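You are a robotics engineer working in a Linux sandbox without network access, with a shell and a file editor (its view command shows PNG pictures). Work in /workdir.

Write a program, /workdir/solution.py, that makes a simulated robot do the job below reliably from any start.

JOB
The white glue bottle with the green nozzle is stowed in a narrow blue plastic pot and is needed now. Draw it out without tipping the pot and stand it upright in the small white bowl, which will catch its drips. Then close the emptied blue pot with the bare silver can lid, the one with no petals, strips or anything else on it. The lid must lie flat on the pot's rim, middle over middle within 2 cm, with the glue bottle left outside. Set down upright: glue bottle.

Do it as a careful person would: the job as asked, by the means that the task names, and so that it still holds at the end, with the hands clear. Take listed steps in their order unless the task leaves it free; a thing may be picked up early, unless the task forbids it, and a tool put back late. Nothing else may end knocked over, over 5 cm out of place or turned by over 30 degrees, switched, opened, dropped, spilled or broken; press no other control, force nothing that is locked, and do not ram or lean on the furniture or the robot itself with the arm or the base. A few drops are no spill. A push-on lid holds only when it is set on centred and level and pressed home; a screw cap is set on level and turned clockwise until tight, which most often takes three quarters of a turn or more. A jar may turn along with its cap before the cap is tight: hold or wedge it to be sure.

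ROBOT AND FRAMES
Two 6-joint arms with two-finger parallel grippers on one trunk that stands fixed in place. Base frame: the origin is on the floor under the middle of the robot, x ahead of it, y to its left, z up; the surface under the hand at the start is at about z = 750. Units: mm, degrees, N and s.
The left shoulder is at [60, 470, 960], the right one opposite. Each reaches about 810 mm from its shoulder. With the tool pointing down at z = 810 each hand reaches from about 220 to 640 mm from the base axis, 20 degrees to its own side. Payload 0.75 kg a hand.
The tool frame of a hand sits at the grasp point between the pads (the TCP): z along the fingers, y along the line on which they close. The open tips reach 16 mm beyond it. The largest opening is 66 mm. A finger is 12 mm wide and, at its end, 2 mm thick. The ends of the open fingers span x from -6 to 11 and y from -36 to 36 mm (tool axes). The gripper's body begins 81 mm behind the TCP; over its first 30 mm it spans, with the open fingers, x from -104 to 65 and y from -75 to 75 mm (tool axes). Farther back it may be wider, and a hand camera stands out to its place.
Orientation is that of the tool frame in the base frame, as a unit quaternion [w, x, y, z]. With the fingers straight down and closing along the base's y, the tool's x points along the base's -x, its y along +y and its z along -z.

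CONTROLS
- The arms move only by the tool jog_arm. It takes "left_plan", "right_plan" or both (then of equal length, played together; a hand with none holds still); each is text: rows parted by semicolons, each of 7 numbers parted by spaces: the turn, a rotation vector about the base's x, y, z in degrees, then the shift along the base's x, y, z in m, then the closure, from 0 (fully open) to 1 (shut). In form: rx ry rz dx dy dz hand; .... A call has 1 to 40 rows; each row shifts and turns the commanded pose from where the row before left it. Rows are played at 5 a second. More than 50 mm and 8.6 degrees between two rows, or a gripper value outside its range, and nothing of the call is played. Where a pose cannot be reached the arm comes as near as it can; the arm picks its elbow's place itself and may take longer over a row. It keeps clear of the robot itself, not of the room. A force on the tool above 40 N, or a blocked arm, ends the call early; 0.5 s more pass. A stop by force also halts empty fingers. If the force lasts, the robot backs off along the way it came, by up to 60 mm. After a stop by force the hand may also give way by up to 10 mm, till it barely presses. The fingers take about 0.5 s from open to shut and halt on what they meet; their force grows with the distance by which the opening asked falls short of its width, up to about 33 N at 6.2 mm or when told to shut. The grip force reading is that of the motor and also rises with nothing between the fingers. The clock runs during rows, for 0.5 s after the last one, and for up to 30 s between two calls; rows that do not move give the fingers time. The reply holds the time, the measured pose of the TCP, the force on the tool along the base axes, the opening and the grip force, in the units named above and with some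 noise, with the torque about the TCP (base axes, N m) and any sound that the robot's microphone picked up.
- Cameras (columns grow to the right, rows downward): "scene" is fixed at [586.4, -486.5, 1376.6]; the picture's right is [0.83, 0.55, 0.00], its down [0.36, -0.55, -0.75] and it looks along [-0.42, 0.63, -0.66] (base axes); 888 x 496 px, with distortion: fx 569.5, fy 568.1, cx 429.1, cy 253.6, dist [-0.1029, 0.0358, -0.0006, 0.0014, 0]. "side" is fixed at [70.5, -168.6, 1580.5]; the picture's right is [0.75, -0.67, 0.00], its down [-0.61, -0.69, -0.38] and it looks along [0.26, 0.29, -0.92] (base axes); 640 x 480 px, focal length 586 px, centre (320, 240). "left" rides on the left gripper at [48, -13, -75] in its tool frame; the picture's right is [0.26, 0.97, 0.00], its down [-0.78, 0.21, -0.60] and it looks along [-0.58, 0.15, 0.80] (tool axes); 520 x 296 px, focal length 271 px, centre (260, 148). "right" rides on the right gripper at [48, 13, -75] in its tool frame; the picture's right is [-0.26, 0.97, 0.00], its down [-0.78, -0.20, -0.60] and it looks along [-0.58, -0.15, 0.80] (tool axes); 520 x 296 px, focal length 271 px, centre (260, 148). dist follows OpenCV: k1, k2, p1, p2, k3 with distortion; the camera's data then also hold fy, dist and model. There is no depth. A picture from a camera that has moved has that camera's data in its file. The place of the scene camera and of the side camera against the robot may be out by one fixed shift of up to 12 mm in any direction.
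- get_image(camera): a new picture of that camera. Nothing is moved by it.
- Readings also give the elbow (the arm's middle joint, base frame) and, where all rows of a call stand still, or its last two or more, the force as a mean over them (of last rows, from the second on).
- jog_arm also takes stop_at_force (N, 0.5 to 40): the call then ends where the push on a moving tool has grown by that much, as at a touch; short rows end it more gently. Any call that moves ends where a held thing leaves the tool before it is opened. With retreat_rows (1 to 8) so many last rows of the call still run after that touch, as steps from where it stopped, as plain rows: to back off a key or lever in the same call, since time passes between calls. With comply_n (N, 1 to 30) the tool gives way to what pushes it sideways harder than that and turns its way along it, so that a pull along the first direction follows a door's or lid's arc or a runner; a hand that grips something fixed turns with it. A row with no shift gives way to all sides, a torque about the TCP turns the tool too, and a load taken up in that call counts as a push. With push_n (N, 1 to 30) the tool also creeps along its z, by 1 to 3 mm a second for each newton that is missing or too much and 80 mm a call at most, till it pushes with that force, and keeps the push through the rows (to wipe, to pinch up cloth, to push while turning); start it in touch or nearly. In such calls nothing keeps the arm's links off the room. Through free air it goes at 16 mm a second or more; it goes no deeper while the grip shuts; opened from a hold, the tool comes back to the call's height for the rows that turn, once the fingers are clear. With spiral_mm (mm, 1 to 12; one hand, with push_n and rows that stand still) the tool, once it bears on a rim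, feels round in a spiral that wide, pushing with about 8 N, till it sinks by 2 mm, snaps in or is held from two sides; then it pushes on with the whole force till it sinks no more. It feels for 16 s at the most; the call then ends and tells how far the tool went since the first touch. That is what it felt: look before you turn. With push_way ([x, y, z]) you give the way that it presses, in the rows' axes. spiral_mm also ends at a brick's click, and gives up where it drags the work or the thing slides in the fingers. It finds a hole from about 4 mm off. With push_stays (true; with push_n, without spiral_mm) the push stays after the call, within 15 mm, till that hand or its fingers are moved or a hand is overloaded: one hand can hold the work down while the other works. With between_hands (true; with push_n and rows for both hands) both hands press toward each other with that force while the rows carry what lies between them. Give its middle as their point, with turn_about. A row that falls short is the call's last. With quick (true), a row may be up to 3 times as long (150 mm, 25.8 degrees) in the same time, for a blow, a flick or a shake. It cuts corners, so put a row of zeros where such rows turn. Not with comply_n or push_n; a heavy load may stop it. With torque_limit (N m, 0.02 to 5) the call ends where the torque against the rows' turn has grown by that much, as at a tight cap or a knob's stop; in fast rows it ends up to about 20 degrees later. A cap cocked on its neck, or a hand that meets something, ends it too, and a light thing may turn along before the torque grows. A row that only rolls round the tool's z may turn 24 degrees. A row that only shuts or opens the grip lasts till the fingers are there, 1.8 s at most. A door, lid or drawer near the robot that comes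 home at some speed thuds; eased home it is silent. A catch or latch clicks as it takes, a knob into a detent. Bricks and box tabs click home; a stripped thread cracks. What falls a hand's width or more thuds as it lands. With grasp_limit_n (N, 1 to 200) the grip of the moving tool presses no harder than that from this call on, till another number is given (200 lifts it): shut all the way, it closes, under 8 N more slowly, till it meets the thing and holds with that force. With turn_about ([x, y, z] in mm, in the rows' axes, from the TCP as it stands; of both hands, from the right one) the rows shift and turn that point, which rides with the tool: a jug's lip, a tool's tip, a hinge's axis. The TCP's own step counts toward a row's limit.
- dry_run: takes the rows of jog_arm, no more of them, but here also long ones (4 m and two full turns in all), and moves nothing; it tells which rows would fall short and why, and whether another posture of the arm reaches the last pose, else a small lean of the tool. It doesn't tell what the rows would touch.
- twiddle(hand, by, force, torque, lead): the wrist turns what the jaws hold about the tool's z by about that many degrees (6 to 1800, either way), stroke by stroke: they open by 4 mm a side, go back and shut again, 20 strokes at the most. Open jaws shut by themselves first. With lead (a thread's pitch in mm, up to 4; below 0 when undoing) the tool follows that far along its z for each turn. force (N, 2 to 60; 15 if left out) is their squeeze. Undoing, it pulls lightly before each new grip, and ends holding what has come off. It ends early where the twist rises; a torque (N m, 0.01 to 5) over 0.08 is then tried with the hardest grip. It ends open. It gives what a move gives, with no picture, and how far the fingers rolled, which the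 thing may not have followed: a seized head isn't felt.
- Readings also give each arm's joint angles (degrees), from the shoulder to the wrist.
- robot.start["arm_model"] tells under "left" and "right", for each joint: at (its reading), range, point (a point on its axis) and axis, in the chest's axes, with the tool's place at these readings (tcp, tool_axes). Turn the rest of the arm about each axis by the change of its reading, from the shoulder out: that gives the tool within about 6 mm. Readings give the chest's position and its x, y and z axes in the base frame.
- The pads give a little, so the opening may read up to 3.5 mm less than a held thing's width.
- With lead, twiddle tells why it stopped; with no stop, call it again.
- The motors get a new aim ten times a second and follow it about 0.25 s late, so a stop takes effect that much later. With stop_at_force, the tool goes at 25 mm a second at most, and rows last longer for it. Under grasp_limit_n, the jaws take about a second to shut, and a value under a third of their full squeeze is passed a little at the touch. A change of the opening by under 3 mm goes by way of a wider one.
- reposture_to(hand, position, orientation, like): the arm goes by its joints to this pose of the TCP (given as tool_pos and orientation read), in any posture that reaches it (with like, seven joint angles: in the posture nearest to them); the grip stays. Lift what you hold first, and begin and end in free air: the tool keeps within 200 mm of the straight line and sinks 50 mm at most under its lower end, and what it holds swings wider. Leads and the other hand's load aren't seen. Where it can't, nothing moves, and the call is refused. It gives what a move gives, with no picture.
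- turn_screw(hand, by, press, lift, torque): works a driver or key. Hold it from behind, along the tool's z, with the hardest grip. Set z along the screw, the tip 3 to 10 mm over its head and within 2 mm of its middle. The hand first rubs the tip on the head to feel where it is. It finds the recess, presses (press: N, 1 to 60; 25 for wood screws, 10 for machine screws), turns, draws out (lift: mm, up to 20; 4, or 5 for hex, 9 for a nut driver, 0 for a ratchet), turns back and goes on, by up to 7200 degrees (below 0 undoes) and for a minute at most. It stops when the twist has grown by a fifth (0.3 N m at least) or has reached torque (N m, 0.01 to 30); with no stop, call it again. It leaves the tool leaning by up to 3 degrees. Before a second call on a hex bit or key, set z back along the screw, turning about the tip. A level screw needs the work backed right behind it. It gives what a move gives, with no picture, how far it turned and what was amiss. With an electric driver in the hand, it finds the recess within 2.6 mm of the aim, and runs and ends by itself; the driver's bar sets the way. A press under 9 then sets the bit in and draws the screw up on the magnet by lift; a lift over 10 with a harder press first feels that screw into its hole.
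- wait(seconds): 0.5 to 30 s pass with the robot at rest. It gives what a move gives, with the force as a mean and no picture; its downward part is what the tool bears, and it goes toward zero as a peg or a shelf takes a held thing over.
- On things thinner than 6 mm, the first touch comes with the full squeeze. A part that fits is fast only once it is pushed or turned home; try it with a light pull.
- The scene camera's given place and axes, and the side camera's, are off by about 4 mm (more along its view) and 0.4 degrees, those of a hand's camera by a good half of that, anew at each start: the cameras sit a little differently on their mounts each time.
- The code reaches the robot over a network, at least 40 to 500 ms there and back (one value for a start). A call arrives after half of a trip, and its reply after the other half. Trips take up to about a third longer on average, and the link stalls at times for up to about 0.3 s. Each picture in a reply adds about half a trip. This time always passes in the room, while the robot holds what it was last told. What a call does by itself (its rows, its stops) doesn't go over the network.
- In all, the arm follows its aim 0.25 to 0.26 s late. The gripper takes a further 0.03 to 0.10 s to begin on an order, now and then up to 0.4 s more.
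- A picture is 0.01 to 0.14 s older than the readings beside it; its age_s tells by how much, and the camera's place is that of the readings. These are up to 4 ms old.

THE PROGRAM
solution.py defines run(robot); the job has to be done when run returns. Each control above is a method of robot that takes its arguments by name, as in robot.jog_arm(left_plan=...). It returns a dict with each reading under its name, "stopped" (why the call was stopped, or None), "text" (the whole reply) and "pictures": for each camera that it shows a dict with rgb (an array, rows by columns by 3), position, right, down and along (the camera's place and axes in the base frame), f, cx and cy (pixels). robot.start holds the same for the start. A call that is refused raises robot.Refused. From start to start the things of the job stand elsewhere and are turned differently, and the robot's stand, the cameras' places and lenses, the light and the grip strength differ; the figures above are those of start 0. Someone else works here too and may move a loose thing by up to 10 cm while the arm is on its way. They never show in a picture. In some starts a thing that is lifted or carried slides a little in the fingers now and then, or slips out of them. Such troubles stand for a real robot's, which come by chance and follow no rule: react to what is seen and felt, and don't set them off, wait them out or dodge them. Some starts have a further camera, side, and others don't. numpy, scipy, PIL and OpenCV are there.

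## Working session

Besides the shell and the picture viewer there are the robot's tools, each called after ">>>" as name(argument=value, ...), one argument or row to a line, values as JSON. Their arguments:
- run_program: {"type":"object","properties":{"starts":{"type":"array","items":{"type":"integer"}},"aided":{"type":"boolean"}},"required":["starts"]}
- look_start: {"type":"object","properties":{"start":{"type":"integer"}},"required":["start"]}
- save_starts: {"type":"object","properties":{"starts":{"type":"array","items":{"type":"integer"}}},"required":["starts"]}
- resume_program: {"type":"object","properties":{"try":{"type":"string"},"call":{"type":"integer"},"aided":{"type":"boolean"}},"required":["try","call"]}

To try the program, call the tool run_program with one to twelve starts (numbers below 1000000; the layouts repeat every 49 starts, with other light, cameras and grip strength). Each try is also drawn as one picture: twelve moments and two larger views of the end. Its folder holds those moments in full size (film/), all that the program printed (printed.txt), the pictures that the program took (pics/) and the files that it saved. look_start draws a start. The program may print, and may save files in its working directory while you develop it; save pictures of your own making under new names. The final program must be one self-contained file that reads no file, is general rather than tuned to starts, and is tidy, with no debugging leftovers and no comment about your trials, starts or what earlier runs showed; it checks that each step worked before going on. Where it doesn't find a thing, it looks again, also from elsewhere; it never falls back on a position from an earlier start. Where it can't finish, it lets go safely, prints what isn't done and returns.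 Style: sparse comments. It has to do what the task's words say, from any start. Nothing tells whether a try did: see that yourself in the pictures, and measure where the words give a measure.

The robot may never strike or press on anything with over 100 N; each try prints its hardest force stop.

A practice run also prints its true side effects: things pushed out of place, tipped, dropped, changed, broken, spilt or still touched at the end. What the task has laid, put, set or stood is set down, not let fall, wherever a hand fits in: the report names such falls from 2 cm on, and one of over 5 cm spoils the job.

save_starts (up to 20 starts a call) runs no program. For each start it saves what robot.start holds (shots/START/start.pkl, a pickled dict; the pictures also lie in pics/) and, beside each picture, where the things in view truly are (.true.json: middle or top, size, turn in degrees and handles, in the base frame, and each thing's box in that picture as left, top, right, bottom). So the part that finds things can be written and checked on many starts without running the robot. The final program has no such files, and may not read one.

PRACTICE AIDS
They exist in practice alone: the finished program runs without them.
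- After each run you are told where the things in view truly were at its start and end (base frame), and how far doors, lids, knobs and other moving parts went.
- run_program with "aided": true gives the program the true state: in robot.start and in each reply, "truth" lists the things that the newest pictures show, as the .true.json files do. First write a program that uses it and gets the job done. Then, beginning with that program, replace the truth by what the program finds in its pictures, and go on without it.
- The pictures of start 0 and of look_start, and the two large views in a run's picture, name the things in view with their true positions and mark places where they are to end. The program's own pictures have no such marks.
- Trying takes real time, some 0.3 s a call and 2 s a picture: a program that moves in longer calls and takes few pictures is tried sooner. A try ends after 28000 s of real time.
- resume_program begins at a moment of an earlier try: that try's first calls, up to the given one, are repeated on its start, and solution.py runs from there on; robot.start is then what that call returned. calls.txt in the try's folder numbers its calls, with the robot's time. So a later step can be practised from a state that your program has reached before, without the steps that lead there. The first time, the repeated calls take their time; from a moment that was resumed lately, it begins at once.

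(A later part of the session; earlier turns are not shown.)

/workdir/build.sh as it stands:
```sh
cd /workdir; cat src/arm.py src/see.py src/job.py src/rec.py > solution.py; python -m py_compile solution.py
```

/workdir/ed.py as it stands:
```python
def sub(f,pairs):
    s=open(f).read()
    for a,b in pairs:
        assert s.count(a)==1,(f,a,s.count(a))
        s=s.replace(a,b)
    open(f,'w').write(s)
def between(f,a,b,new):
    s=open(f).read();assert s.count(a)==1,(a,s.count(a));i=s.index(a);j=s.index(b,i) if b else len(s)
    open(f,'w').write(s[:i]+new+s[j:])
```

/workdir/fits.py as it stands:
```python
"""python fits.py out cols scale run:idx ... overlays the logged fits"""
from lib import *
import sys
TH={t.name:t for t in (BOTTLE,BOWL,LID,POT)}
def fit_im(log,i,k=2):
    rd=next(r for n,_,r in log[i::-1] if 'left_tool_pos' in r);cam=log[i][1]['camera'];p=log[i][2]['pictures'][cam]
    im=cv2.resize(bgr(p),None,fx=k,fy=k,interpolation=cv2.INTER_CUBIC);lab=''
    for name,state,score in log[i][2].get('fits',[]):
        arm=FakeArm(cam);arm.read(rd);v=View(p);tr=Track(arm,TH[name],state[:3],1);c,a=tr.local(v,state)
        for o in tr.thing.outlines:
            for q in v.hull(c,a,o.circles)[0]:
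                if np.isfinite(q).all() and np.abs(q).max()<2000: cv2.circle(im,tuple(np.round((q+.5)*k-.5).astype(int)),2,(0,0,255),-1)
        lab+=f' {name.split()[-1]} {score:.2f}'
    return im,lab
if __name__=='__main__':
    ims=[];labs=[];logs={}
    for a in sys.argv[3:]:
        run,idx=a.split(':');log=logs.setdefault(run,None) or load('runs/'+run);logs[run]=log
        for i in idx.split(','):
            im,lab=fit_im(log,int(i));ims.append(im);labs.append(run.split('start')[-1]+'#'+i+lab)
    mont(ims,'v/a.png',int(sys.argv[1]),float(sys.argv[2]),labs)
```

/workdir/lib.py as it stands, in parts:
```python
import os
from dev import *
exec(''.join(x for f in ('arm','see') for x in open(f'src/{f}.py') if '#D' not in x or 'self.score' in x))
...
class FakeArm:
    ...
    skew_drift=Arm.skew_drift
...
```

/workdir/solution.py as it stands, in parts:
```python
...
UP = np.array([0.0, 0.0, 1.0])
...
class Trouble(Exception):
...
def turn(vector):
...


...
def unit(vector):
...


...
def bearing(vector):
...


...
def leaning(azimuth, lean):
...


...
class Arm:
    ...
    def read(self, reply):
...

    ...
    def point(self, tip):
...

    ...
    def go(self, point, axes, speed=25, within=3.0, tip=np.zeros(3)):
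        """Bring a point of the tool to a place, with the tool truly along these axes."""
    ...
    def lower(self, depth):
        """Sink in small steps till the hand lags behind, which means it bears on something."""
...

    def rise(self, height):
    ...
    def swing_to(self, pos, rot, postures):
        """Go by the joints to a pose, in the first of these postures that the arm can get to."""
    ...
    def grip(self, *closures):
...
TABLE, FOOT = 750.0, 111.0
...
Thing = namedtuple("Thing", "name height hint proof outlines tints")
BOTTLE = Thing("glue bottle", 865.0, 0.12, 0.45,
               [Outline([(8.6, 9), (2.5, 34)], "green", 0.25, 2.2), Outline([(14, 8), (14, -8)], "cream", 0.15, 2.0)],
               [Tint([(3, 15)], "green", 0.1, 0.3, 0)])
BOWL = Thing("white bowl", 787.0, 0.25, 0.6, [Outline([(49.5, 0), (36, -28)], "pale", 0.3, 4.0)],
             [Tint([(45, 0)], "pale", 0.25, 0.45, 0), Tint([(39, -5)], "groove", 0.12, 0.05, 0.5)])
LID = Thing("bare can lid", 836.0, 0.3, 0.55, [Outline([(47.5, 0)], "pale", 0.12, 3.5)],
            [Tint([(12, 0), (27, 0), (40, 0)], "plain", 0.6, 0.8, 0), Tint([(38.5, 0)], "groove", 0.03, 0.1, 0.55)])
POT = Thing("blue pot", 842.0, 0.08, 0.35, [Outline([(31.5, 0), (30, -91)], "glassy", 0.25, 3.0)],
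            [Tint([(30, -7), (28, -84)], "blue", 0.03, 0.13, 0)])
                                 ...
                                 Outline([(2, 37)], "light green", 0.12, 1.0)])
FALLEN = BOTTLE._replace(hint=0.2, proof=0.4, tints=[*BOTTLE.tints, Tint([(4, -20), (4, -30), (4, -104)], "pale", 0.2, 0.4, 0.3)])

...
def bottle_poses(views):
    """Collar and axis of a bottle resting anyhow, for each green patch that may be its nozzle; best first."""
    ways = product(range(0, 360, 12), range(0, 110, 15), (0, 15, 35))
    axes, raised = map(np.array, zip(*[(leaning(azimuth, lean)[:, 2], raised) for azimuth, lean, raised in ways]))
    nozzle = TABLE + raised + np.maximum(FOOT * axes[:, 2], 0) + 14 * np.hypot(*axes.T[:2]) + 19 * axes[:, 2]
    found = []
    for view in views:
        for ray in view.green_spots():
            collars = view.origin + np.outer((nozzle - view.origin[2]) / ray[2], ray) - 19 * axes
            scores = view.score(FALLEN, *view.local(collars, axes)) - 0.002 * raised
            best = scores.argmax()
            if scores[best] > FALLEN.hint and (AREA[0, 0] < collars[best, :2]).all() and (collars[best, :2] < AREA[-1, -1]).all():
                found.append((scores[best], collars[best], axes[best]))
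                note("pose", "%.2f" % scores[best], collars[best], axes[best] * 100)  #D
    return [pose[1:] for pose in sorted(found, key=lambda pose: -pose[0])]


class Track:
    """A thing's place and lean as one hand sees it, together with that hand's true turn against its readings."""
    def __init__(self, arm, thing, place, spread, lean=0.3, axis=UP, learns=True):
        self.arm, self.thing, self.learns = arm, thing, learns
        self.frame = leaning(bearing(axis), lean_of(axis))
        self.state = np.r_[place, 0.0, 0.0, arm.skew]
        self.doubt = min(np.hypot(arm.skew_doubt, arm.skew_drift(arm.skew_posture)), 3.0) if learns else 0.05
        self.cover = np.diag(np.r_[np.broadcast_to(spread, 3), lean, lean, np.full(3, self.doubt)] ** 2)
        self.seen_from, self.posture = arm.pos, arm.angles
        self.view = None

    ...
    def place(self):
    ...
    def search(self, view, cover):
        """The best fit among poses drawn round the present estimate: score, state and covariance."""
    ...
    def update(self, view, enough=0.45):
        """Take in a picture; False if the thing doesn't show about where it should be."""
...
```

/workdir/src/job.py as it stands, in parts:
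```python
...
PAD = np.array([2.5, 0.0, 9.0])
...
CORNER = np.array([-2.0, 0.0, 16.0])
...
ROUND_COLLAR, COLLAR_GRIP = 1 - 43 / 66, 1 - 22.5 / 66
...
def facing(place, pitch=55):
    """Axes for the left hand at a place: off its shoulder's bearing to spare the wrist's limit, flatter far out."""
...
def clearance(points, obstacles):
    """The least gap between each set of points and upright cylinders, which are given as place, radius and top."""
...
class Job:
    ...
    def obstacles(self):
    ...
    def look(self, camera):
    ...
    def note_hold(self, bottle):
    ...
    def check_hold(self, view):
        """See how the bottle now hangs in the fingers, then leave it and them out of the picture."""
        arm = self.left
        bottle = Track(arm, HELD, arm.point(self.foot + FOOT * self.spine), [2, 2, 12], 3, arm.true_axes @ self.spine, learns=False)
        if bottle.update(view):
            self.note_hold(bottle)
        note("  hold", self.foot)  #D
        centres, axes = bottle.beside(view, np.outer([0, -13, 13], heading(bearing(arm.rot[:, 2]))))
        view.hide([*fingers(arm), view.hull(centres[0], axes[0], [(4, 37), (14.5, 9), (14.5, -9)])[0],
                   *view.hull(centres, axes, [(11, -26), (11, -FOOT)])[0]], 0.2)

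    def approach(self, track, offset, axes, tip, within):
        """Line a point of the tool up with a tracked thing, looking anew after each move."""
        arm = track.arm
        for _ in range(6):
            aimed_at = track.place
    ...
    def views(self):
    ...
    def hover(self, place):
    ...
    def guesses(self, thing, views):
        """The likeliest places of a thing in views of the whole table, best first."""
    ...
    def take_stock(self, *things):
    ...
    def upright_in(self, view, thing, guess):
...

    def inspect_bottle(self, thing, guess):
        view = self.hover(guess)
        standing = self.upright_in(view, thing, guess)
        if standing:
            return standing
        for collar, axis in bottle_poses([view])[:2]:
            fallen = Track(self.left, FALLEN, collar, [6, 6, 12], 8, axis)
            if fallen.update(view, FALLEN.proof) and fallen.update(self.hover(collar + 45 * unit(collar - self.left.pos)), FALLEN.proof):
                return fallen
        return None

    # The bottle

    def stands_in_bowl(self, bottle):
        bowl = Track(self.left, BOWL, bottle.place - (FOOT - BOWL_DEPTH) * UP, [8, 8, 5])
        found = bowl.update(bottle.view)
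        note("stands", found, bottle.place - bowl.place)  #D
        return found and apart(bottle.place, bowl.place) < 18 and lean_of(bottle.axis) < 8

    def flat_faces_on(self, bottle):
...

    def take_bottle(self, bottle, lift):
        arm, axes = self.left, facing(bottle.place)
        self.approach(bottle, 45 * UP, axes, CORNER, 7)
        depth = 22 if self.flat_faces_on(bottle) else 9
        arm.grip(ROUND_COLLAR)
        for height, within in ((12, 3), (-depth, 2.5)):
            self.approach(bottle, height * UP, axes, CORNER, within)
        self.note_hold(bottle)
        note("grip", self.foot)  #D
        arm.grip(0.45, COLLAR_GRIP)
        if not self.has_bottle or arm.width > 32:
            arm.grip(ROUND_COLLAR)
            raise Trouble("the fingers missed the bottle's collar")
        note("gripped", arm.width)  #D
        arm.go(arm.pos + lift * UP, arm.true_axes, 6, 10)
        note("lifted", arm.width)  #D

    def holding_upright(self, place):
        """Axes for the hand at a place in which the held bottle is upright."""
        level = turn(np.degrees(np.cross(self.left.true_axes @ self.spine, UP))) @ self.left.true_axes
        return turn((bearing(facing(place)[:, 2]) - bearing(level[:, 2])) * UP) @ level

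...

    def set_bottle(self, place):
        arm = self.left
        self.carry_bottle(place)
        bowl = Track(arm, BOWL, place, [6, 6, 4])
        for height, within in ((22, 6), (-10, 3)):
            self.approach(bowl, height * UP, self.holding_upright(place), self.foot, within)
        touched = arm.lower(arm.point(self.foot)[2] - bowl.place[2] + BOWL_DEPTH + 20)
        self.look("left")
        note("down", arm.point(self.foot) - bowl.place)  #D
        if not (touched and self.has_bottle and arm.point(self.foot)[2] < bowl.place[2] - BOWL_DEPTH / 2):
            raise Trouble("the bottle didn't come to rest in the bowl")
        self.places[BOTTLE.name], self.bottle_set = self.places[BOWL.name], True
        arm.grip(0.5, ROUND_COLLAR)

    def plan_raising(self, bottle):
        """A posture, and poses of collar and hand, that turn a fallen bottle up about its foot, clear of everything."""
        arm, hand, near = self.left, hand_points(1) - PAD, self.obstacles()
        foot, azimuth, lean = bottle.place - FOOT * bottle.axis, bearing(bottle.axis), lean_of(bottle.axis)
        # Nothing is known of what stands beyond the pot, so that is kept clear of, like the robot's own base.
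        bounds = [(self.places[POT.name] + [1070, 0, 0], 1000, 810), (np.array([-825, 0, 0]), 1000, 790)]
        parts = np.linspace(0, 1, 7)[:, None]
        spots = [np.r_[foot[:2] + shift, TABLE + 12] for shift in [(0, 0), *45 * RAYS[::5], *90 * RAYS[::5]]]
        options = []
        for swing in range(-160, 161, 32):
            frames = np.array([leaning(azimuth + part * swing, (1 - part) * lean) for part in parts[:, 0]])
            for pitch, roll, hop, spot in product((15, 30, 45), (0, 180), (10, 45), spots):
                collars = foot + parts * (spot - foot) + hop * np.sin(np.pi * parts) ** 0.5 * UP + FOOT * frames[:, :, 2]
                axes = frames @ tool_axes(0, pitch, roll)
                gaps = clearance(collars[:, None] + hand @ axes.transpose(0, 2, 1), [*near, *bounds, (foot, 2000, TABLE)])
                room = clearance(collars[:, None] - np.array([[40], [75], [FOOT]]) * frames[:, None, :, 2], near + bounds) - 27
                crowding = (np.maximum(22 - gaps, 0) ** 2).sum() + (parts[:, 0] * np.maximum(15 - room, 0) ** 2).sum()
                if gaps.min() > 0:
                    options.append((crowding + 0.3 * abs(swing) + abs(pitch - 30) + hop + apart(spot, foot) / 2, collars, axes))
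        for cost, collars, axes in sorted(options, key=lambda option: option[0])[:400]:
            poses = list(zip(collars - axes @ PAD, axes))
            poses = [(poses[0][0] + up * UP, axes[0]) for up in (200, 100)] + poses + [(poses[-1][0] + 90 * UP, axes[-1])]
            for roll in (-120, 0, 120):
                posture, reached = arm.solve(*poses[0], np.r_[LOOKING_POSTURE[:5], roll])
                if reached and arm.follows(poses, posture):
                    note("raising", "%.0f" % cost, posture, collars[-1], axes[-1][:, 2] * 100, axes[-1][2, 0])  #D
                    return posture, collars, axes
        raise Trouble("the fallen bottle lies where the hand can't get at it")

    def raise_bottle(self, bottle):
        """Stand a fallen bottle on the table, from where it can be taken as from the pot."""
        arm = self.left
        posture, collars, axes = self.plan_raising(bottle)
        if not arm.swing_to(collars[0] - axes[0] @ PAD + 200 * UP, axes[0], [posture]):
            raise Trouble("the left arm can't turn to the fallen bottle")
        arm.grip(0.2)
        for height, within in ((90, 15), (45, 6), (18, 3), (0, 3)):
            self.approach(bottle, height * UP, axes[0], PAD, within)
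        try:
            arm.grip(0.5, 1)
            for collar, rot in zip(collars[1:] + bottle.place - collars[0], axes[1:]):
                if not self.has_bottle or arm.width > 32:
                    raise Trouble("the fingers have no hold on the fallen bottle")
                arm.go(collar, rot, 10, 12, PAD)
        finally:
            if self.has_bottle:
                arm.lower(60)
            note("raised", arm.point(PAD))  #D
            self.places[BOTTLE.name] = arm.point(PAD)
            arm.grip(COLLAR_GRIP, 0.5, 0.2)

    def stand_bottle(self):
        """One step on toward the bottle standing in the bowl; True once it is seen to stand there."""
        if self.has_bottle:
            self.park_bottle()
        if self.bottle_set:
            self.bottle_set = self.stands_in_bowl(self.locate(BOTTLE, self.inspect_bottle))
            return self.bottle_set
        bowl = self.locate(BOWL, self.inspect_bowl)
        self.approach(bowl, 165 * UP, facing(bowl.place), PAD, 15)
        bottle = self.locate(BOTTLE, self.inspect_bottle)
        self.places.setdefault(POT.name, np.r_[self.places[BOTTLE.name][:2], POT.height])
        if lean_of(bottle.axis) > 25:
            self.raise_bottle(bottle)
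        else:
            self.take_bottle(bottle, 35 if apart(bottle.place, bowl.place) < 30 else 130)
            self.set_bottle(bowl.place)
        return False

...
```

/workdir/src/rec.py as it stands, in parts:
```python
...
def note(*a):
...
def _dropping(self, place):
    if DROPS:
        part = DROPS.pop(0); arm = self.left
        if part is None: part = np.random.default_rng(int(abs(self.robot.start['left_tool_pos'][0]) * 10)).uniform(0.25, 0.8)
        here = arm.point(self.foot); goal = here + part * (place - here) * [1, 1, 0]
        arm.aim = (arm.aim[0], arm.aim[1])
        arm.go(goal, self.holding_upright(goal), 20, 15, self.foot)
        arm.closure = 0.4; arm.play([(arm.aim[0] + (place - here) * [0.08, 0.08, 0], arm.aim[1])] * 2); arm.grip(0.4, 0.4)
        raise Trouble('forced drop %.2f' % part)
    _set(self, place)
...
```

```bash
cd /workdir && for s in 30 29 28; do echo == $s; sed -n '/forced/,$p' runs/022_start$s/notes.txt | grep -v "pose\|miss" | cut -c1-135 | head -${N:-42}; done
```

```text
== 30
#34 TROUBLE forced drop 0.46
#37   see left white bowl 0.83 [333.6 122.2 787.9   0.   -0.   -0.4   0.5  -0.3] way 0
#39   see left white bowl 0.86 [336.1 123.6 787.5   0.   -0.    0.    0.3  -0. ] way 30
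#42   see left glue bottle 0.56 [409.8  44.6 854.1  -0.   -0.    1.5   3.    1.1] way 0
#44   see left glue bottle 0.64 [406.3  50.6 853.9   0.    0.   -2.3   2.2   1. ] way 105
#46   see left glue bottle 0.60 [407.   50.6 855.1   0.    0.   -2.7   2.2   1.5] way 9
#46 flat [41. 24. 98. 56.]
#49   see left glue bottle 0.54 [408.8  52.3 855.6   0.1  -0.   -2.    1.5   2. ] way 33
#52   see left glue bottle 0.58 [408.6  52.6 856.2   0.1  -0.   -1.8   1.2   1.9] way 5
#56   see left glue bottle 0.64 [409.3  53.  856.7   0.1  -0.1  -1.4   0.8   2.3] way 35
#56 grip [-51.3  -0.8  88.6]
#58 gripped 26.7
#59       TRUE glue bottle [408.0, 53.0, 937.0] tilt 1 yaw -90.0
#59 lifted 26.7
#60       TRUE glue bottle [334.0, 125.0, 936.0] tilt 1 yaw -90.0
#61       TRUE glue bottle [335.0, 124.0, 871.0] tilt 0 yaw -91.0
#62   see left glue bottle 0.77 [335.9 123.6 918.8  -0.4  -0.1  -1.4   0.8   2.3] way 0
#62   hold [-51.5   0.9  89.9]
#62   see left white bowl 0.71 [336.9 123.2 786.2  -0.    0.   -1.6   0.7   2.3] way 66
#63       TRUE glue bottle [337.0, 124.0, 839.0] tilt 1 yaw -91.0
#64   see left glue bottle 0.75 [337.3 124.  887.2   0.    0.   -1.6   0.7   2.3] way 0
#64   hold [-51.7   1.   90.2]
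#64   see left white bowl 0.95 [338.  124.5 785.5   0.   -0.   -1.4   0.5   2.4] way 31
#65       TRUE glue bottle [336.0, 124.0, 835.0] tilt 1 yaw -91.0
#66       TRUE glue bottle [337.0, 124.0, 833.0] tilt 1 yaw -91.0
#67       TRUE glue bottle [336.0, 124.0, 831.0] tilt 1 yaw -91.0
#68       TRUE glue bottle [337.0, 125.0, 829.0] tilt 1 yaw -91.0
#69       TRUE glue bottle [337.0, 125.0, 826.0] tilt 1 yaw -91.0
#70       TRUE glue bottle [336.0, 125.0, 821.0] tilt 1 yaw -91.0
#72       TRUE glue bottle [336.0, 124.0, 819.0] tilt 1 yaw -91.0
#73       TRUE glue bottle [337.0, 124.0, 815.0] tilt 1 yaw -91.0
#77   see left glue bottle 0.75 [338.6 122.5 863.   -0.4  -0.7  -1.4   0.5   2.4] way 0
#77   hold [-52.2   1.7  89.7]
#77 down [  0.5  -1.2 -33.5]
#83   see left glue bottle 0.44 [336.7 119.7 846.5   0.   -0.   -1.7   0.2   2.2] way 0
#83   see left glue bottle 0.40 [335.9  95.9 755.    6.3   2.9  -0.6   0.    2. ] way 0
#83 guess glue bottle [330. 128. 787.] failed
#87 survey glue bottle [330. 128. 865.] 0.59
#89   see left glue bottle 0.45 [337.  120.2 848.8   0.   -0.   -1.7   0.2   2.2] way 0
#89   see left glue bottle 0.41 [334.7 131.7 755.9   4.3   0.5  -1.2  -0.    1.9] way 0
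#91   see left glue bottle 0.42 [334.3 131.5 755.7   6.   -0.3  -1.1  -0.3   2.8] way 7
#91   see left white bowl 0.29 [335.1 123.1 675.7  -0.    0.   -0.9  -4.3   3. ] way 0
== 29
#30 TROUBLE forced drop 0.32
#33   see left white bowl 0.83 [385.3  18.2 790.    0.    0.   -2.5   0.1  -1.4] way 0
#35   see left white bowl 0.90 [386.3  19.4 789.6   0.    0.   -2.4  -0.1  -1.2] way 27
#38   see left glue bottle 0.10 [501.5 139.2 860.4  -0.   -0.   -1.6  -0.5  -0.6] way 0
#38   see left glue bottle 0.24 [488.1 139.7 754.2  12.8  -7.1   0.1   0.4  -0.7] way 0
#38   see left glue bottle 0.45 [493.9 235.6 787.5  -8.6  -5.6  -3.1   0.4   0.1] way 0
#40   see left glue bottle 0.52 [490.7 241.7 774.9  -9.7   2.5  -2.5   2.4  -0.4] way 172
#40 raising 87 [ 20.8  20.3  78.8  16.8  73.8 111. ] [434.5 197.1 873. ] [ 40.7  76.4 -50. ] -0.8660254037844388
#44   see left glue bottle 0.43 [487.9 248.  765.2 -10.    1.9  -1.5   1.2  -0.7] way 117
#46   see left glue bottle 0.60 [487.5 251.6 758.5  -9.8   0.5  -1.1   0.6  -0.7] way 54
#48   see left glue bottle 0.79 [486.8 252.  757.6  -9.7   0.   -1.1   0.6  -0.7] way 8
#50   see left glue bottle 0.78 [487.  253.  756.   -9.6  -0.8  -0.8   0.6  -0.8] way 26
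#54   see left glue bottle 0.88 [485.1 253.7 752.9  -9.5  -0.9   0.2   1.3  -2.3] way 18
#58   see left glue bottle 0.79 [485.1 253.6 752.2  -9.5  -1.    0.4   2.1  -2.6] way 1
#62   see left glue bottle 0.85 [484.9 253.8 751.4  -9.5  -1.1   0.6   2.8  -2.9] way 0
#66   see left glue bottle 0.80 [484.8 253.8 750.8  -9.5  -1.1   0.6   3.   -3.2] way 1
#70   see left glue bottle 0.86 [484.6 253.8 750.3  -9.6  -1.1   0.8   3.4  -3.3] way 0
#74   see left glue bottle 0.86 [484.4 254.  749.9  -9.6  -1.2   0.8   3.7  -3.5] way 0
#74 TROUBLE the hand won't line up with the glue bottle
#79   see left white bowl 0.85 [392.1  10.  790.5  -0.    0.    0.9   2.4  -3.5] way 0
#82   see left white bowl 0.87 [390.4  14.6 789.7  -0.    0.    0.5   1.4  -3.4] way 27
#85   see left glue bottle 0.25 [490.7 257.2 840.3  -0.   -0.    0.3   1.7  -3.5] way 0
#85   see left glue bottle 0.60 [492.7 250.7 782.2  -2.4   5.1   1.3   0.1  -2.4] way 0
#87   see left glue bottle 0.69 [492.3 251.5 783.   -2.7   6.4   1.1   0.1  -2.6] way 14
#87 raising 77 [12.8 15.2 91.2 37.8 64.2 97.4] [445.3 206.1 873. ] [ 34.2  79.5 -50. ] -0.8660254037844388
#92   see left glue bottle 0.82 [491.2 251.5 780.5  -2.6   5.7   1.7   0.7  -2.8] way 106
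#96   see left glue bottle 0.67 [485.7 251.5 778.4  -2.7   5.   -0.3   0.4  -3.9] way 49
#99   see left glue bottle 0.65 [486.4 252.4 776.2  -2.5   4.7  -0.1   0.   -3.4] way 25
#102   see left glue bottle 0.50 [486.6 252.1 776.7  -2.4   5.1  -0.2   0.   -3.1] way 21
#105       TRUE glue bottle [483.0, 217.0, 779.0] tilt 72 yaw -2.0
#106       TRUE glue bottle [478.0, 229.0, 791.0] tilt 56 yaw -7.0
#107       TRUE glue bottle [475.0, 240.0, 804.0] tilt 34 yaw -10.0
#108       TRUE glue bottle [469.0, 242.0, 815.0] tilt 18 yaw -14.0
#109       TRUE glue bottle [460.0, 241.0, 822.0] tilt 5 yaw -18.0
#110       TRUE glue bottle [447.0, 235.0, 818.0] tilt 15 yaw -22.0
#111       TRUE glue bottle [446.0, 235.0, 815.0] tilt 15 yaw -22.0
#112       TRUE glue bottle [446.0, 235.0, 811.0] tilt 15 yaw -22.0
#113       TRUE glue bottle [448.0, 233.0, 810.0] tilt 14 yaw -23.0
#116 raised [439.9 205.1 855.6]
#118       TRUE glue bottle [433.0, 200.0, 778.0] tilt 75 yaw -20.0
#118       SOUND 118 ['heard: thud']
#119       TRUE glue bottle [436.0, 202.0, 764.0] tilt 90 yaw -20.0
== 28
#32 TROUBLE forced drop 0.48
#35   see left white bowl 0.79 [255.3  23.3 792.3  -0.    0.   -1.5   1.8  -1.9] way 0
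#37   see left white bowl 0.81 [255.   24.2 792.2  -0.    0.   -1.5   1.6  -2. ] way 24
#40   see left glue bottle 0.00 [451.1  94.7 863.1  -0.   -0.   -1.6   1.6  -2.1] way 0
#40   see left glue bottle 0.22 [334.6 -30.  850.3   2.3  -2.2   0.    0.7  -0.9] way 0
#40 guess glue bottle [450.  92. 865.] failed
#46   see left glue bottle 0.26 [294.1 -86.5 846.1  -0.   -0.   -2.1   1.4  -2.4] way 0
#46   see left glue bottle 0.56 [310.3 -80.5 786.9   3.6   5.8  -0.    0.3  -1.4] way 0
#48   see left glue bottle 0.55 [310.1 -80.4 783.8   3.8   5.6  -0.1   0.5  -1.5] way 17
#48 TROUBLE the fallen bottle lies where the hand can't get at it
#50   see left white bowl 0.77 [258.5  26.  792.6   0.   -0.   -0.6   0.8  -1.8] way 0
#52   see left white bowl 0.81 [258.1  25.2 792.4   0.    0.   -0.5   1.1  -2. ] way 25
#55   see left glue bottle 0.28 [296.7 -85.8 846.6  -0.   -0.   -1.1   1.2  -2.4] way 0
#55   see left glue bottle 0.74 [311.3 -79.7 784.6   3.1   2.9   0.5   0.1  -1.8] way 0
#57   see left glue bottle 0.67 [311.3 -79.4 785.1   2.8   2.5   0.6   0.2  -1.8] way 15
#57 raising 1071 [ 80.   62.7  11.2 -48.4 100.1  77.4] [357.1   1.9 873. ] [-53.2 -46.6 -70.7] 0.7071067811865476
#61   see left glue bottle 0.00 [311.3 -79.4 785.1   2.8   2.5   0.6   0.2  -1.8] way 105
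#61 TROUBLE the glue bottle was lost from sight
#65   see left white bowl 0.77 [259.3  27.1 792.1   0.   -0.   -0.    0.5  -2.2] way 0
#67   see left white bowl 0.82 [259.1  25.3 791.9   0.    0.    0.    1.   -2.1] way 26
#70   see left glue bottle 0.28 [297.9 -86.5 848.9  -0.   -0.   -0.5   1.   -2.5] way 0
#70   see left glue bottle 0.69 [311.4 -80.5 785.7   3.2   4.2   0.8   0.   -2.1] way 0
#72   see left glue bottle 0.65 [311.4 -80.1 785.7   2.6   3.2   0.9   0.3  -2.3] way 17
#72 TROUBLE the fallen bottle lies where the hand can't get at it
#74   see left white bowl 0.78 [259.5  26.9 791.8  -0.   -0.    0.3   0.6  -2.7] way 0
#76   see left white bowl 0.81 [258.6  25.8 792.3   0.   -0.    0.1   0.9  -2.8] way 26
#79   see left glue bottle 0.26 [297.1 -85.5 849.9  -0.   -0.   -0.4   0.9  -3.2] way 0
#79   see left glue bottle 0.66 [311.2 -79.9 784.8   2.2   4.1   1.1   0.   -2.5] way 0
#81   see left glue bottle 0.61 [311.3 -79.5 785.6   2.    3.4   1.1   0.1  -2.5] way 16
#81 TROUBLE the fallen bottle lies where the hand can't get at it
#83   see left white bowl 0.76 [259.3  27.4 792.6   0.   -0.    0.5   0.5  -2.9] way 0
#85   see left white bowl 0.80 [259.8  26.3 792.4   0.    0.    0.5   0.7  -2.6] way 24
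#88   see left glue bottle 0.27 [297.3 -84.8 844.1  -0.   -0.    0.1   0.6  -2.9] way 0
#88   see left glue bottle 0.70 [311.7 -79.3 780.6   2.2   1.3   1.3   0.2  -2.4] way 0
#90   see left glue bottle 0.63 [311.9 -79.5 782.9   2.7   1.7   1.    0.1  -2.1] way 19
#90 raising 1130 [ 79.8  62.7  11.3 -47.7 100.1  77.5] [357.7   2.1 873. ] [-53.1 -46.7 -70.7] 0.7071067811865477
#95   see left glue bottle 0.00 [311.9 -79.5 782.9   2.7   1.7   1.    0.1  -2.1] way 101
#95 TROUBLE the glue bottle was lost from sight
#99   see left white bowl 0.76 [260.   27.1 792.5  -0.   -0.    0.4   0.4  -2.6] way 0
#101   see left white bowl 0.82 [259.2  26.  792.2   0.    0.    0.4   0.8  -2.7] way 26
#104   see left glue bottle 0.26 [298.5 -87.  843.6   0.   -0.    0.5   0.9  -2.7] way 0
#104   see left glue bottle 0.59 [311.5 -80.3 785.7   1.8   2.7   1.1   0.   -2.4] way 0
```

```bash
cd /workdir; grep -n "DROPS =" src/rec.py; grep "miss" runs/022_start29/notes.txt | sed -n 8,24p | tr '\n' ' '; echo; grep "TRUE\|SOUND\|STOP" runs/022_start28/notes.txt | sed -n 6,22p | cut -c1-100; grep "TRUE\|SOUND\|STOP" runs/022_start29/notes.txt | sed -n 6,16p | cut -c1-100; grep "TROUBLE\|stands\|failed" runs/022_start30/notes.txt | cut -c1-90; sed -i 's/TH={t.name:t for t in (BOTTLE,BOWL,LID,POT)}/TH={t.name:t for t in (BOTTLE,BOWL,LID,POT)}/' fits.py; python fits.py 3 0.6 022_start29:40,50,62,87,102 022_start30:83
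```

```text
39:DROPS = [None]
#46   miss [ 2.4 -4.8  6. ] #48   miss [ 1.2 -1.   0. ] #50   miss [-0.5 -1.4  2.3] #54   miss [ 4.6 -1.8  5.9] #58   miss [ 4.8 -0.9  6.5] #62   miss [ 4.7 -1.   7.4] #66   miss [ 5.1 -1.6  8. ] #70   miss [ 5.1 -1.6  8.5] #74   miss [ 5.2 -1.7  8.7] #82   miss [ 0.4 -3.2 -1.7] #92   miss [-1.  -0.1 -0. ] #96   miss [ 1.6 -1.3 -2.3] #99   miss [-1.1 -0.9  1.9] #102   miss [ 0.4 -0.1 -1.7] #125   miss [ 0.6 -1.4  1.2] #140   miss [1.8 0.3 2.7] #155   miss [ 1.2 -0.7 -0. ] 
#27       TRUE glue bottle [472.0, 90.0, 812.0] tilt 1 yaw -89.0
#28       TRUE glue bottle [470.0, 90.0, 939.0] tilt 1 yaw -89.0
#29       TRUE glue bottle [367.0, 58.0, 937.0] tilt 1 yaw -100.0
#30       TRUE glue bottle [359.0, -79.0, 770.0] tilt 85 yaw 103.0
#30       TRUE bare can lid [454.0, -194.0, 782.0] tilt 171 yaw 154.0
#30       TRUE bead jar [390.0, -126.0, 793.0] tilt 0 yaw -81.0
#30       SOUND 30 ['heard: thud']
#31       TRUE glue bottle [361.0, -75.0, 764.0] tilt 90 yaw 99.0
#31       TRUE bare can lid [476.0, -211.0, 751.0] tilt 180 yaw 157.0
#25       TRUE glue bottle [522.0, 90.0, 812.0] tilt 0 yaw -79.0
#26       TRUE glue bottle [522.0, 92.0, 940.0] tilt 0 yaw -79.0
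#27       TRUE glue bottle [481.0, 71.0, 939.0] tilt 0 yaw -80.0
#28       TRUE glue bottle [452.0, 192.0, 779.0] tilt 94 yaw 24.0
#28       TRUE plastic pot [552.0, 100.0, 796.0] tilt 0 yaw -102.0
#28       SOUND 28 ['heard: thud, thud']
#29       TRUE glue bottle [490.0, 197.0, 764.0] tilt 90 yaw 6.0
#105       TRUE glue bottle [483.0, 217.0, 779.0] tilt 72 yaw -2.0
#106       TRUE glue bottle [478.0, 229.0, 791.0] tilt 56 yaw -7.0
#107       TRUE glue bottle [475.0, 240.0, 804.0] tilt 34 yaw -10.0
#108       TRUE glue bottle [469.0, 242.0, 815.0] tilt 18 yaw -14.0
#34 TROUBLE forced drop 0.46
#83 guess glue bottle [330. 128. 787.] failed
#91 stands False [ 0.  0. 81.]
#100 guess glue bottle [330. 128. 865.] failed
#146 stands False [ 0.  0. 81.]
#155 TROUBLE the fallen bottle lies where the hand can't get at it
#200 stands True [ 0.6 -1.9 68.3]
#269 stands True [ 0.9 -1.5 69.1]
```

View /workdir/v/a.png

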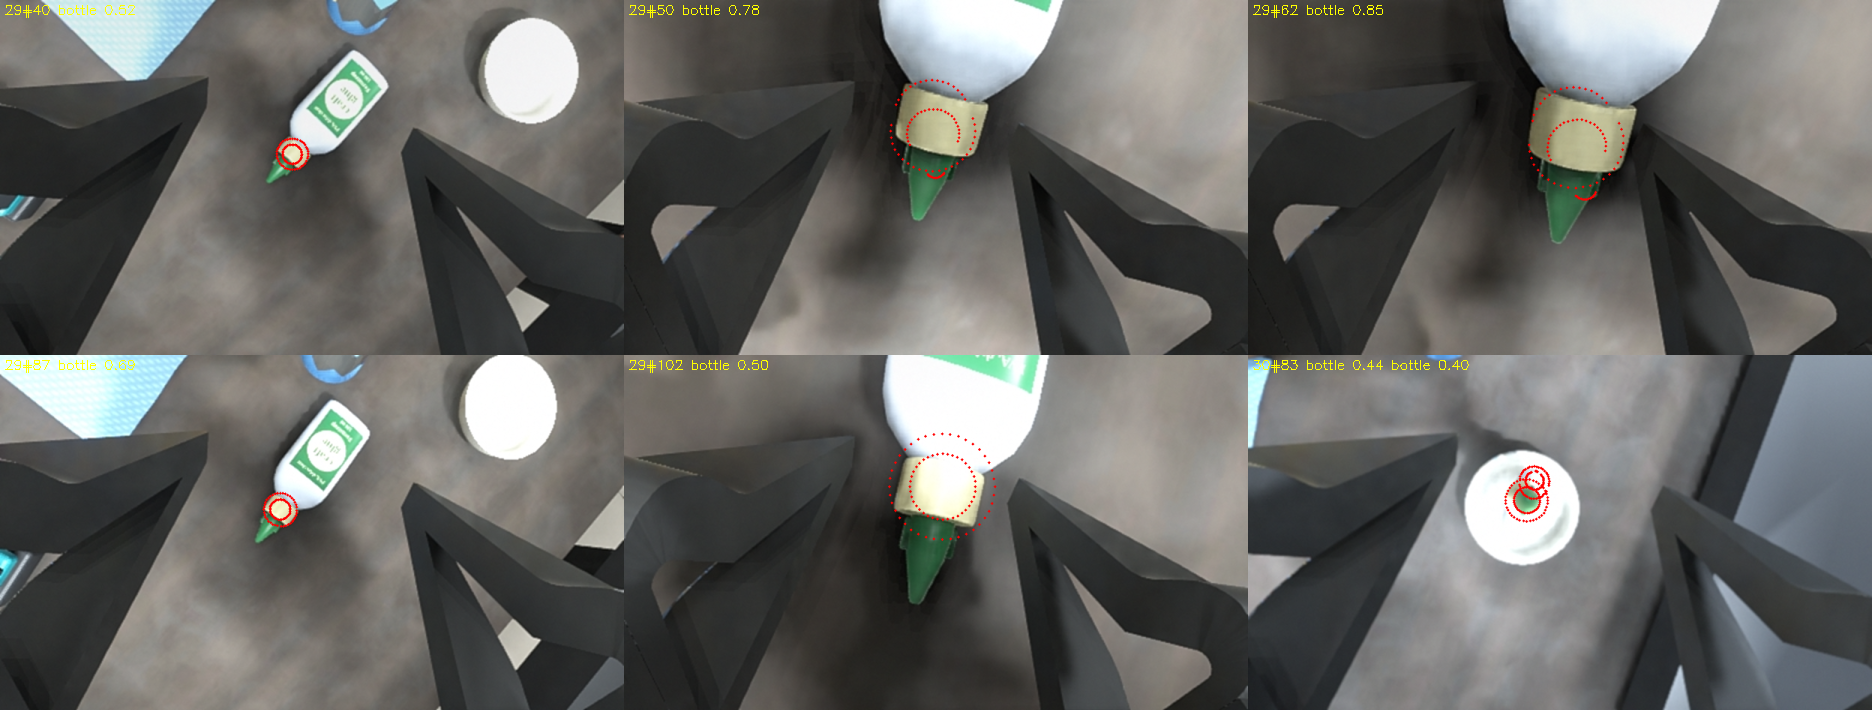

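```bash
cd /workdir && python - <<'E'
from ed import *
sub('src/see.py',[("""    axes, raised = map(np.array, zip(*[(leaning(azimuth, lean)[:, 2], raised) for azimuth, lean, raised in ways]))
""","""    axes, raised = map(np.array, zip(*[(leaning(azimuth, lean)[:, 2], raised) for azimuth, lean, raised in ways]))
    propped = (raised > 0) | (np.abs(axes[:, 2]) > 0.1) & (axes[:, 2] < 0.99)
"""),
(" - 0.002 * raised\n"," - 0.12 * propped\n"),
("range(0, 110, 15), (0, 15, 35))","range(0, 110, 15), (0, 15, 35))"),
("np.r_[np.broadcast_to(spread, 3), lean, lean, np.full(3, self.doubt)]","np.r_[np.broadcast_to(spread, 3), np.broadcast_to(lean, 2), np.full(3, self.doubt)]"),
('''BOTTLE = Thing("glue bottle", 865.0, 0.12, 0.45,''','''BOTTLE = Thing("glue bottle", 865.0, 0.12, 0.32,'''),
("FALLEN = BOTTLE._replace(hint=0.2, proof=0.4,","FALLEN = BOTTLE._replace(hint=0.15, proof=0.43,"),
])
between('src/job.py',"    def inspect_bottle(","    # The bottle",'''    def inspect_bottle(self, thing, guess):
        """The bottle standing at a place, confirmed from close above its nozzle; or else lying nearby."""
        view = self.hover(guess)
        standing = self.upright_in(view, thing, guess)
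        if standing:
            self.left.go(np.r_[standing.place[:2], thing.height + 52], facing(standing.place), 15, 5, CORNER)
            if standing.update(self.look("left"), 0.4) and abs(standing.place[2] - thing.height) < 22:
                return standing
            view = self.hover(guess)
        for collar, axis in bottle_poses([view])[:2]:
            flat = abs(axis[2]) < 0.1 and collar[2] < TABLE + 20
            fallen = Track(self.left, FALLEN, collar, [6, 6, 4 if flat else 12], [8, 1 if flat else 8], axis)
            if fallen.update(view, FALLEN.proof) and fallen.update(self.hover(collar + 45 * unit(collar - self.left.pos)), FALLEN.proof):
                return fallen
        return None

''')
between('src/job.py',"    def holding_upright(","    def set_bottle(",'''    def holding_upright(self):
        """The hand's nearest axes in which the held bottle is upright."""
        return turn(np.degrees(np.cross(self.left.true_axes @ self.spine, UP))) @ self.left.true_axes

    def carry_bottle(self, place):
        arm, axes = self.left, self.holding_upright()
        axes = turn((bearing(facing(place)[:, 2]) - bearing(axes[:, 2])) * UP) @ axes
        arm.go(np.r_[place[:2], arm.point(self.foot)[2]], axes, 20, 15, self.foot)

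    def stand_on_table(self, spot):
        arm = self.left
        for height in (40, 18):
            self.look("left")
            arm.go(np.r_[spot[:2], TABLE + height], self.holding_upright(), 12, 8, self.foot)
        if not arm.lower(60):
            raise Trouble("the bottle didn't come to rest on the table")
        self.places[BOTTLE.name] = np.r_[spot[:2], TABLE + FOOT]
        arm.grip(0.5, ROUND_COLLAR)

    def park_bottle(self):
        """Stand the held bottle on a free part of the table."""
        self.left.rise(985)
        self.places[BOWL.name] = (self.guesses(BOWL, self.views()) or [self.places[BOWL.name]])[0]
        spots = np.array([(x, y, 0) for x in range(260, 421, 40) for y in range(-60, 221, 40)])
        spot = spots[clearance(spots[:, None], self.obstacles()).argmax()]
        self.carry_bottle(spot)
        self.stand_on_table(spot)

''')
between('src/job.py',"    def raise_bottle(","    def stand_bottle(",'''    def raise_bottle(self, bottle):
        """Stand a fallen bottle on the table, from where it can be taken as from the pot."""
        arm = self.left
        self.take_stock(POT, LID)
        posture, collars, axes = self.plan_raising(bottle)
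        if not arm.swing_to(collars[0] - axes[0] @ PAD + 200 * UP, axes[0], [posture]):
            raise Trouble("the left arm can't turn to the fallen bottle")
        arm.grip(0.2)
        for height, within in ((90, 15), (45, 6), (20, 4), (1, 4)):
            self.approach(bottle, height * UP, axes[0], PAD, within)
        self.grip_collar(bottle)
        try:
            for collar, rot in zip(collars[1:] + bottle.place - collars[0], axes[1:]):
                arm.go(collar, rot, 10, 12, PAD)
            self.stand_on_table(arm.point(self.foot))
        finally:
            if self.has_bottle:
                arm.lower(60)
                arm.grip(0.5, ROUND_COLLAR)

''')
sub('src/job.py',[("self.approach(bowl, height * UP, self.holding_upright(place), self.foot, within)","self.approach(bowl, height * UP, self.holding_upright(), self.foot, within)"),
("""        self.note_hold(bottle)
        note("grip", self.foot)  #D
        arm.grip(0.45, COLLAR_GRIP)
        if not self.has_bottle or arm.width > 32:
            arm.grip(ROUND_COLLAR)
            raise Trouble("the fingers missed the bottle's collar")
        note("gripped", arm.width)  #D
        arm.go(arm.pos + lift * UP, arm.true_axes, 6, 10)
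        note("lifted", arm.width)  #D
""","""        self.grip_collar(bottle)
        arm.go(arm.pos + lift * UP, arm.true_axes, 6, 10)
        note("lifted", arm.width)  #D
"""),
("""    def take_bottle(self, bottle, lift):
        arm, axes = self.left, facing(bottle.place)
        self.approach(bottle, 45 * UP, axes, CORNER, 7)
""","""    def grip_collar(self, bottle):
        self.note_hold(bottle)
        note("grip", self.foot)  #D
        self.left.grip(0.45, COLLAR_GRIP)
        if not self.has_bottle or self.left.width > 32:
            self.left.grip(ROUND_COLLAR)
            raise Trouble("the fingers missed the bottle's collar")

    def take_bottle(self, bottle, lift):
        arm, axes = self.left, facing(bottle.place)
"""),
("for height, within in ((12, 3), (-depth, 2.5)):","for height, within in ((30, 6), (10, 3), (-depth, 2.5)):"),
("if gaps.min() > 0:","if gaps.min() > 5:"),
])
sub('src/rec.py',[("self.holding_upright(goal)","self.holding_upright()")])
E
sh build.sh; python -c "import ast;ast.parse(open('solution.py').read())"; grep -n "holding_upright" src/*.py | grep -v job2
```

```text
src/job.py:247:    def holding_upright(self):
src/job.py:252:        arm, axes = self.left, self.holding_upright()
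src/job.py:260:            arm.go(np.r_[spot[:2], TABLE + height], self.holding_upright(), 12, 8, self.foot)
src/job.py:280:            self.approach(bowl, height * UP, self.holding_upright(), self.foot, within)
src/rec.py:47:        arm.go(goal, self.holding_upright(), 20, 15, self.foot)
```

```bash
cd /workdir && python - <<'E'
from ed import *
sub('src/job.py',[("((30, 6), (10, 3), (-depth, 2.5))","((12, 3), (-depth, 2.5))")])
E
sh build.sh; cat > show.py <<'E'
import sys,re
for run in sys.argv[1:]:
    L=open('runs/%s/notes.txt'%run).read().split('\n');out=[];last=None
    for l in L:
        if re.search('TROUBLE|raising|failed|STOP|SOUND|stands|closes',l):
            if last: out.append(last);last=None
            out.append(re.sub(' +',' ',l)[:110])
        elif 'TRUE' in l and ('bottle' in l): last=re.sub(' +',' ',l).replace('TRUE glue ','').replace('.0','')
        elif 'TRUE' in l and l[0]=='#' and ('pot' in l or 'jar' in l or 'bowl' in l): out.append(re.sub(' +',' ',l).replace('.0',''))
    print('==',run);print('\n'.join(out[:26]))
E
```

```text
(no output)
```

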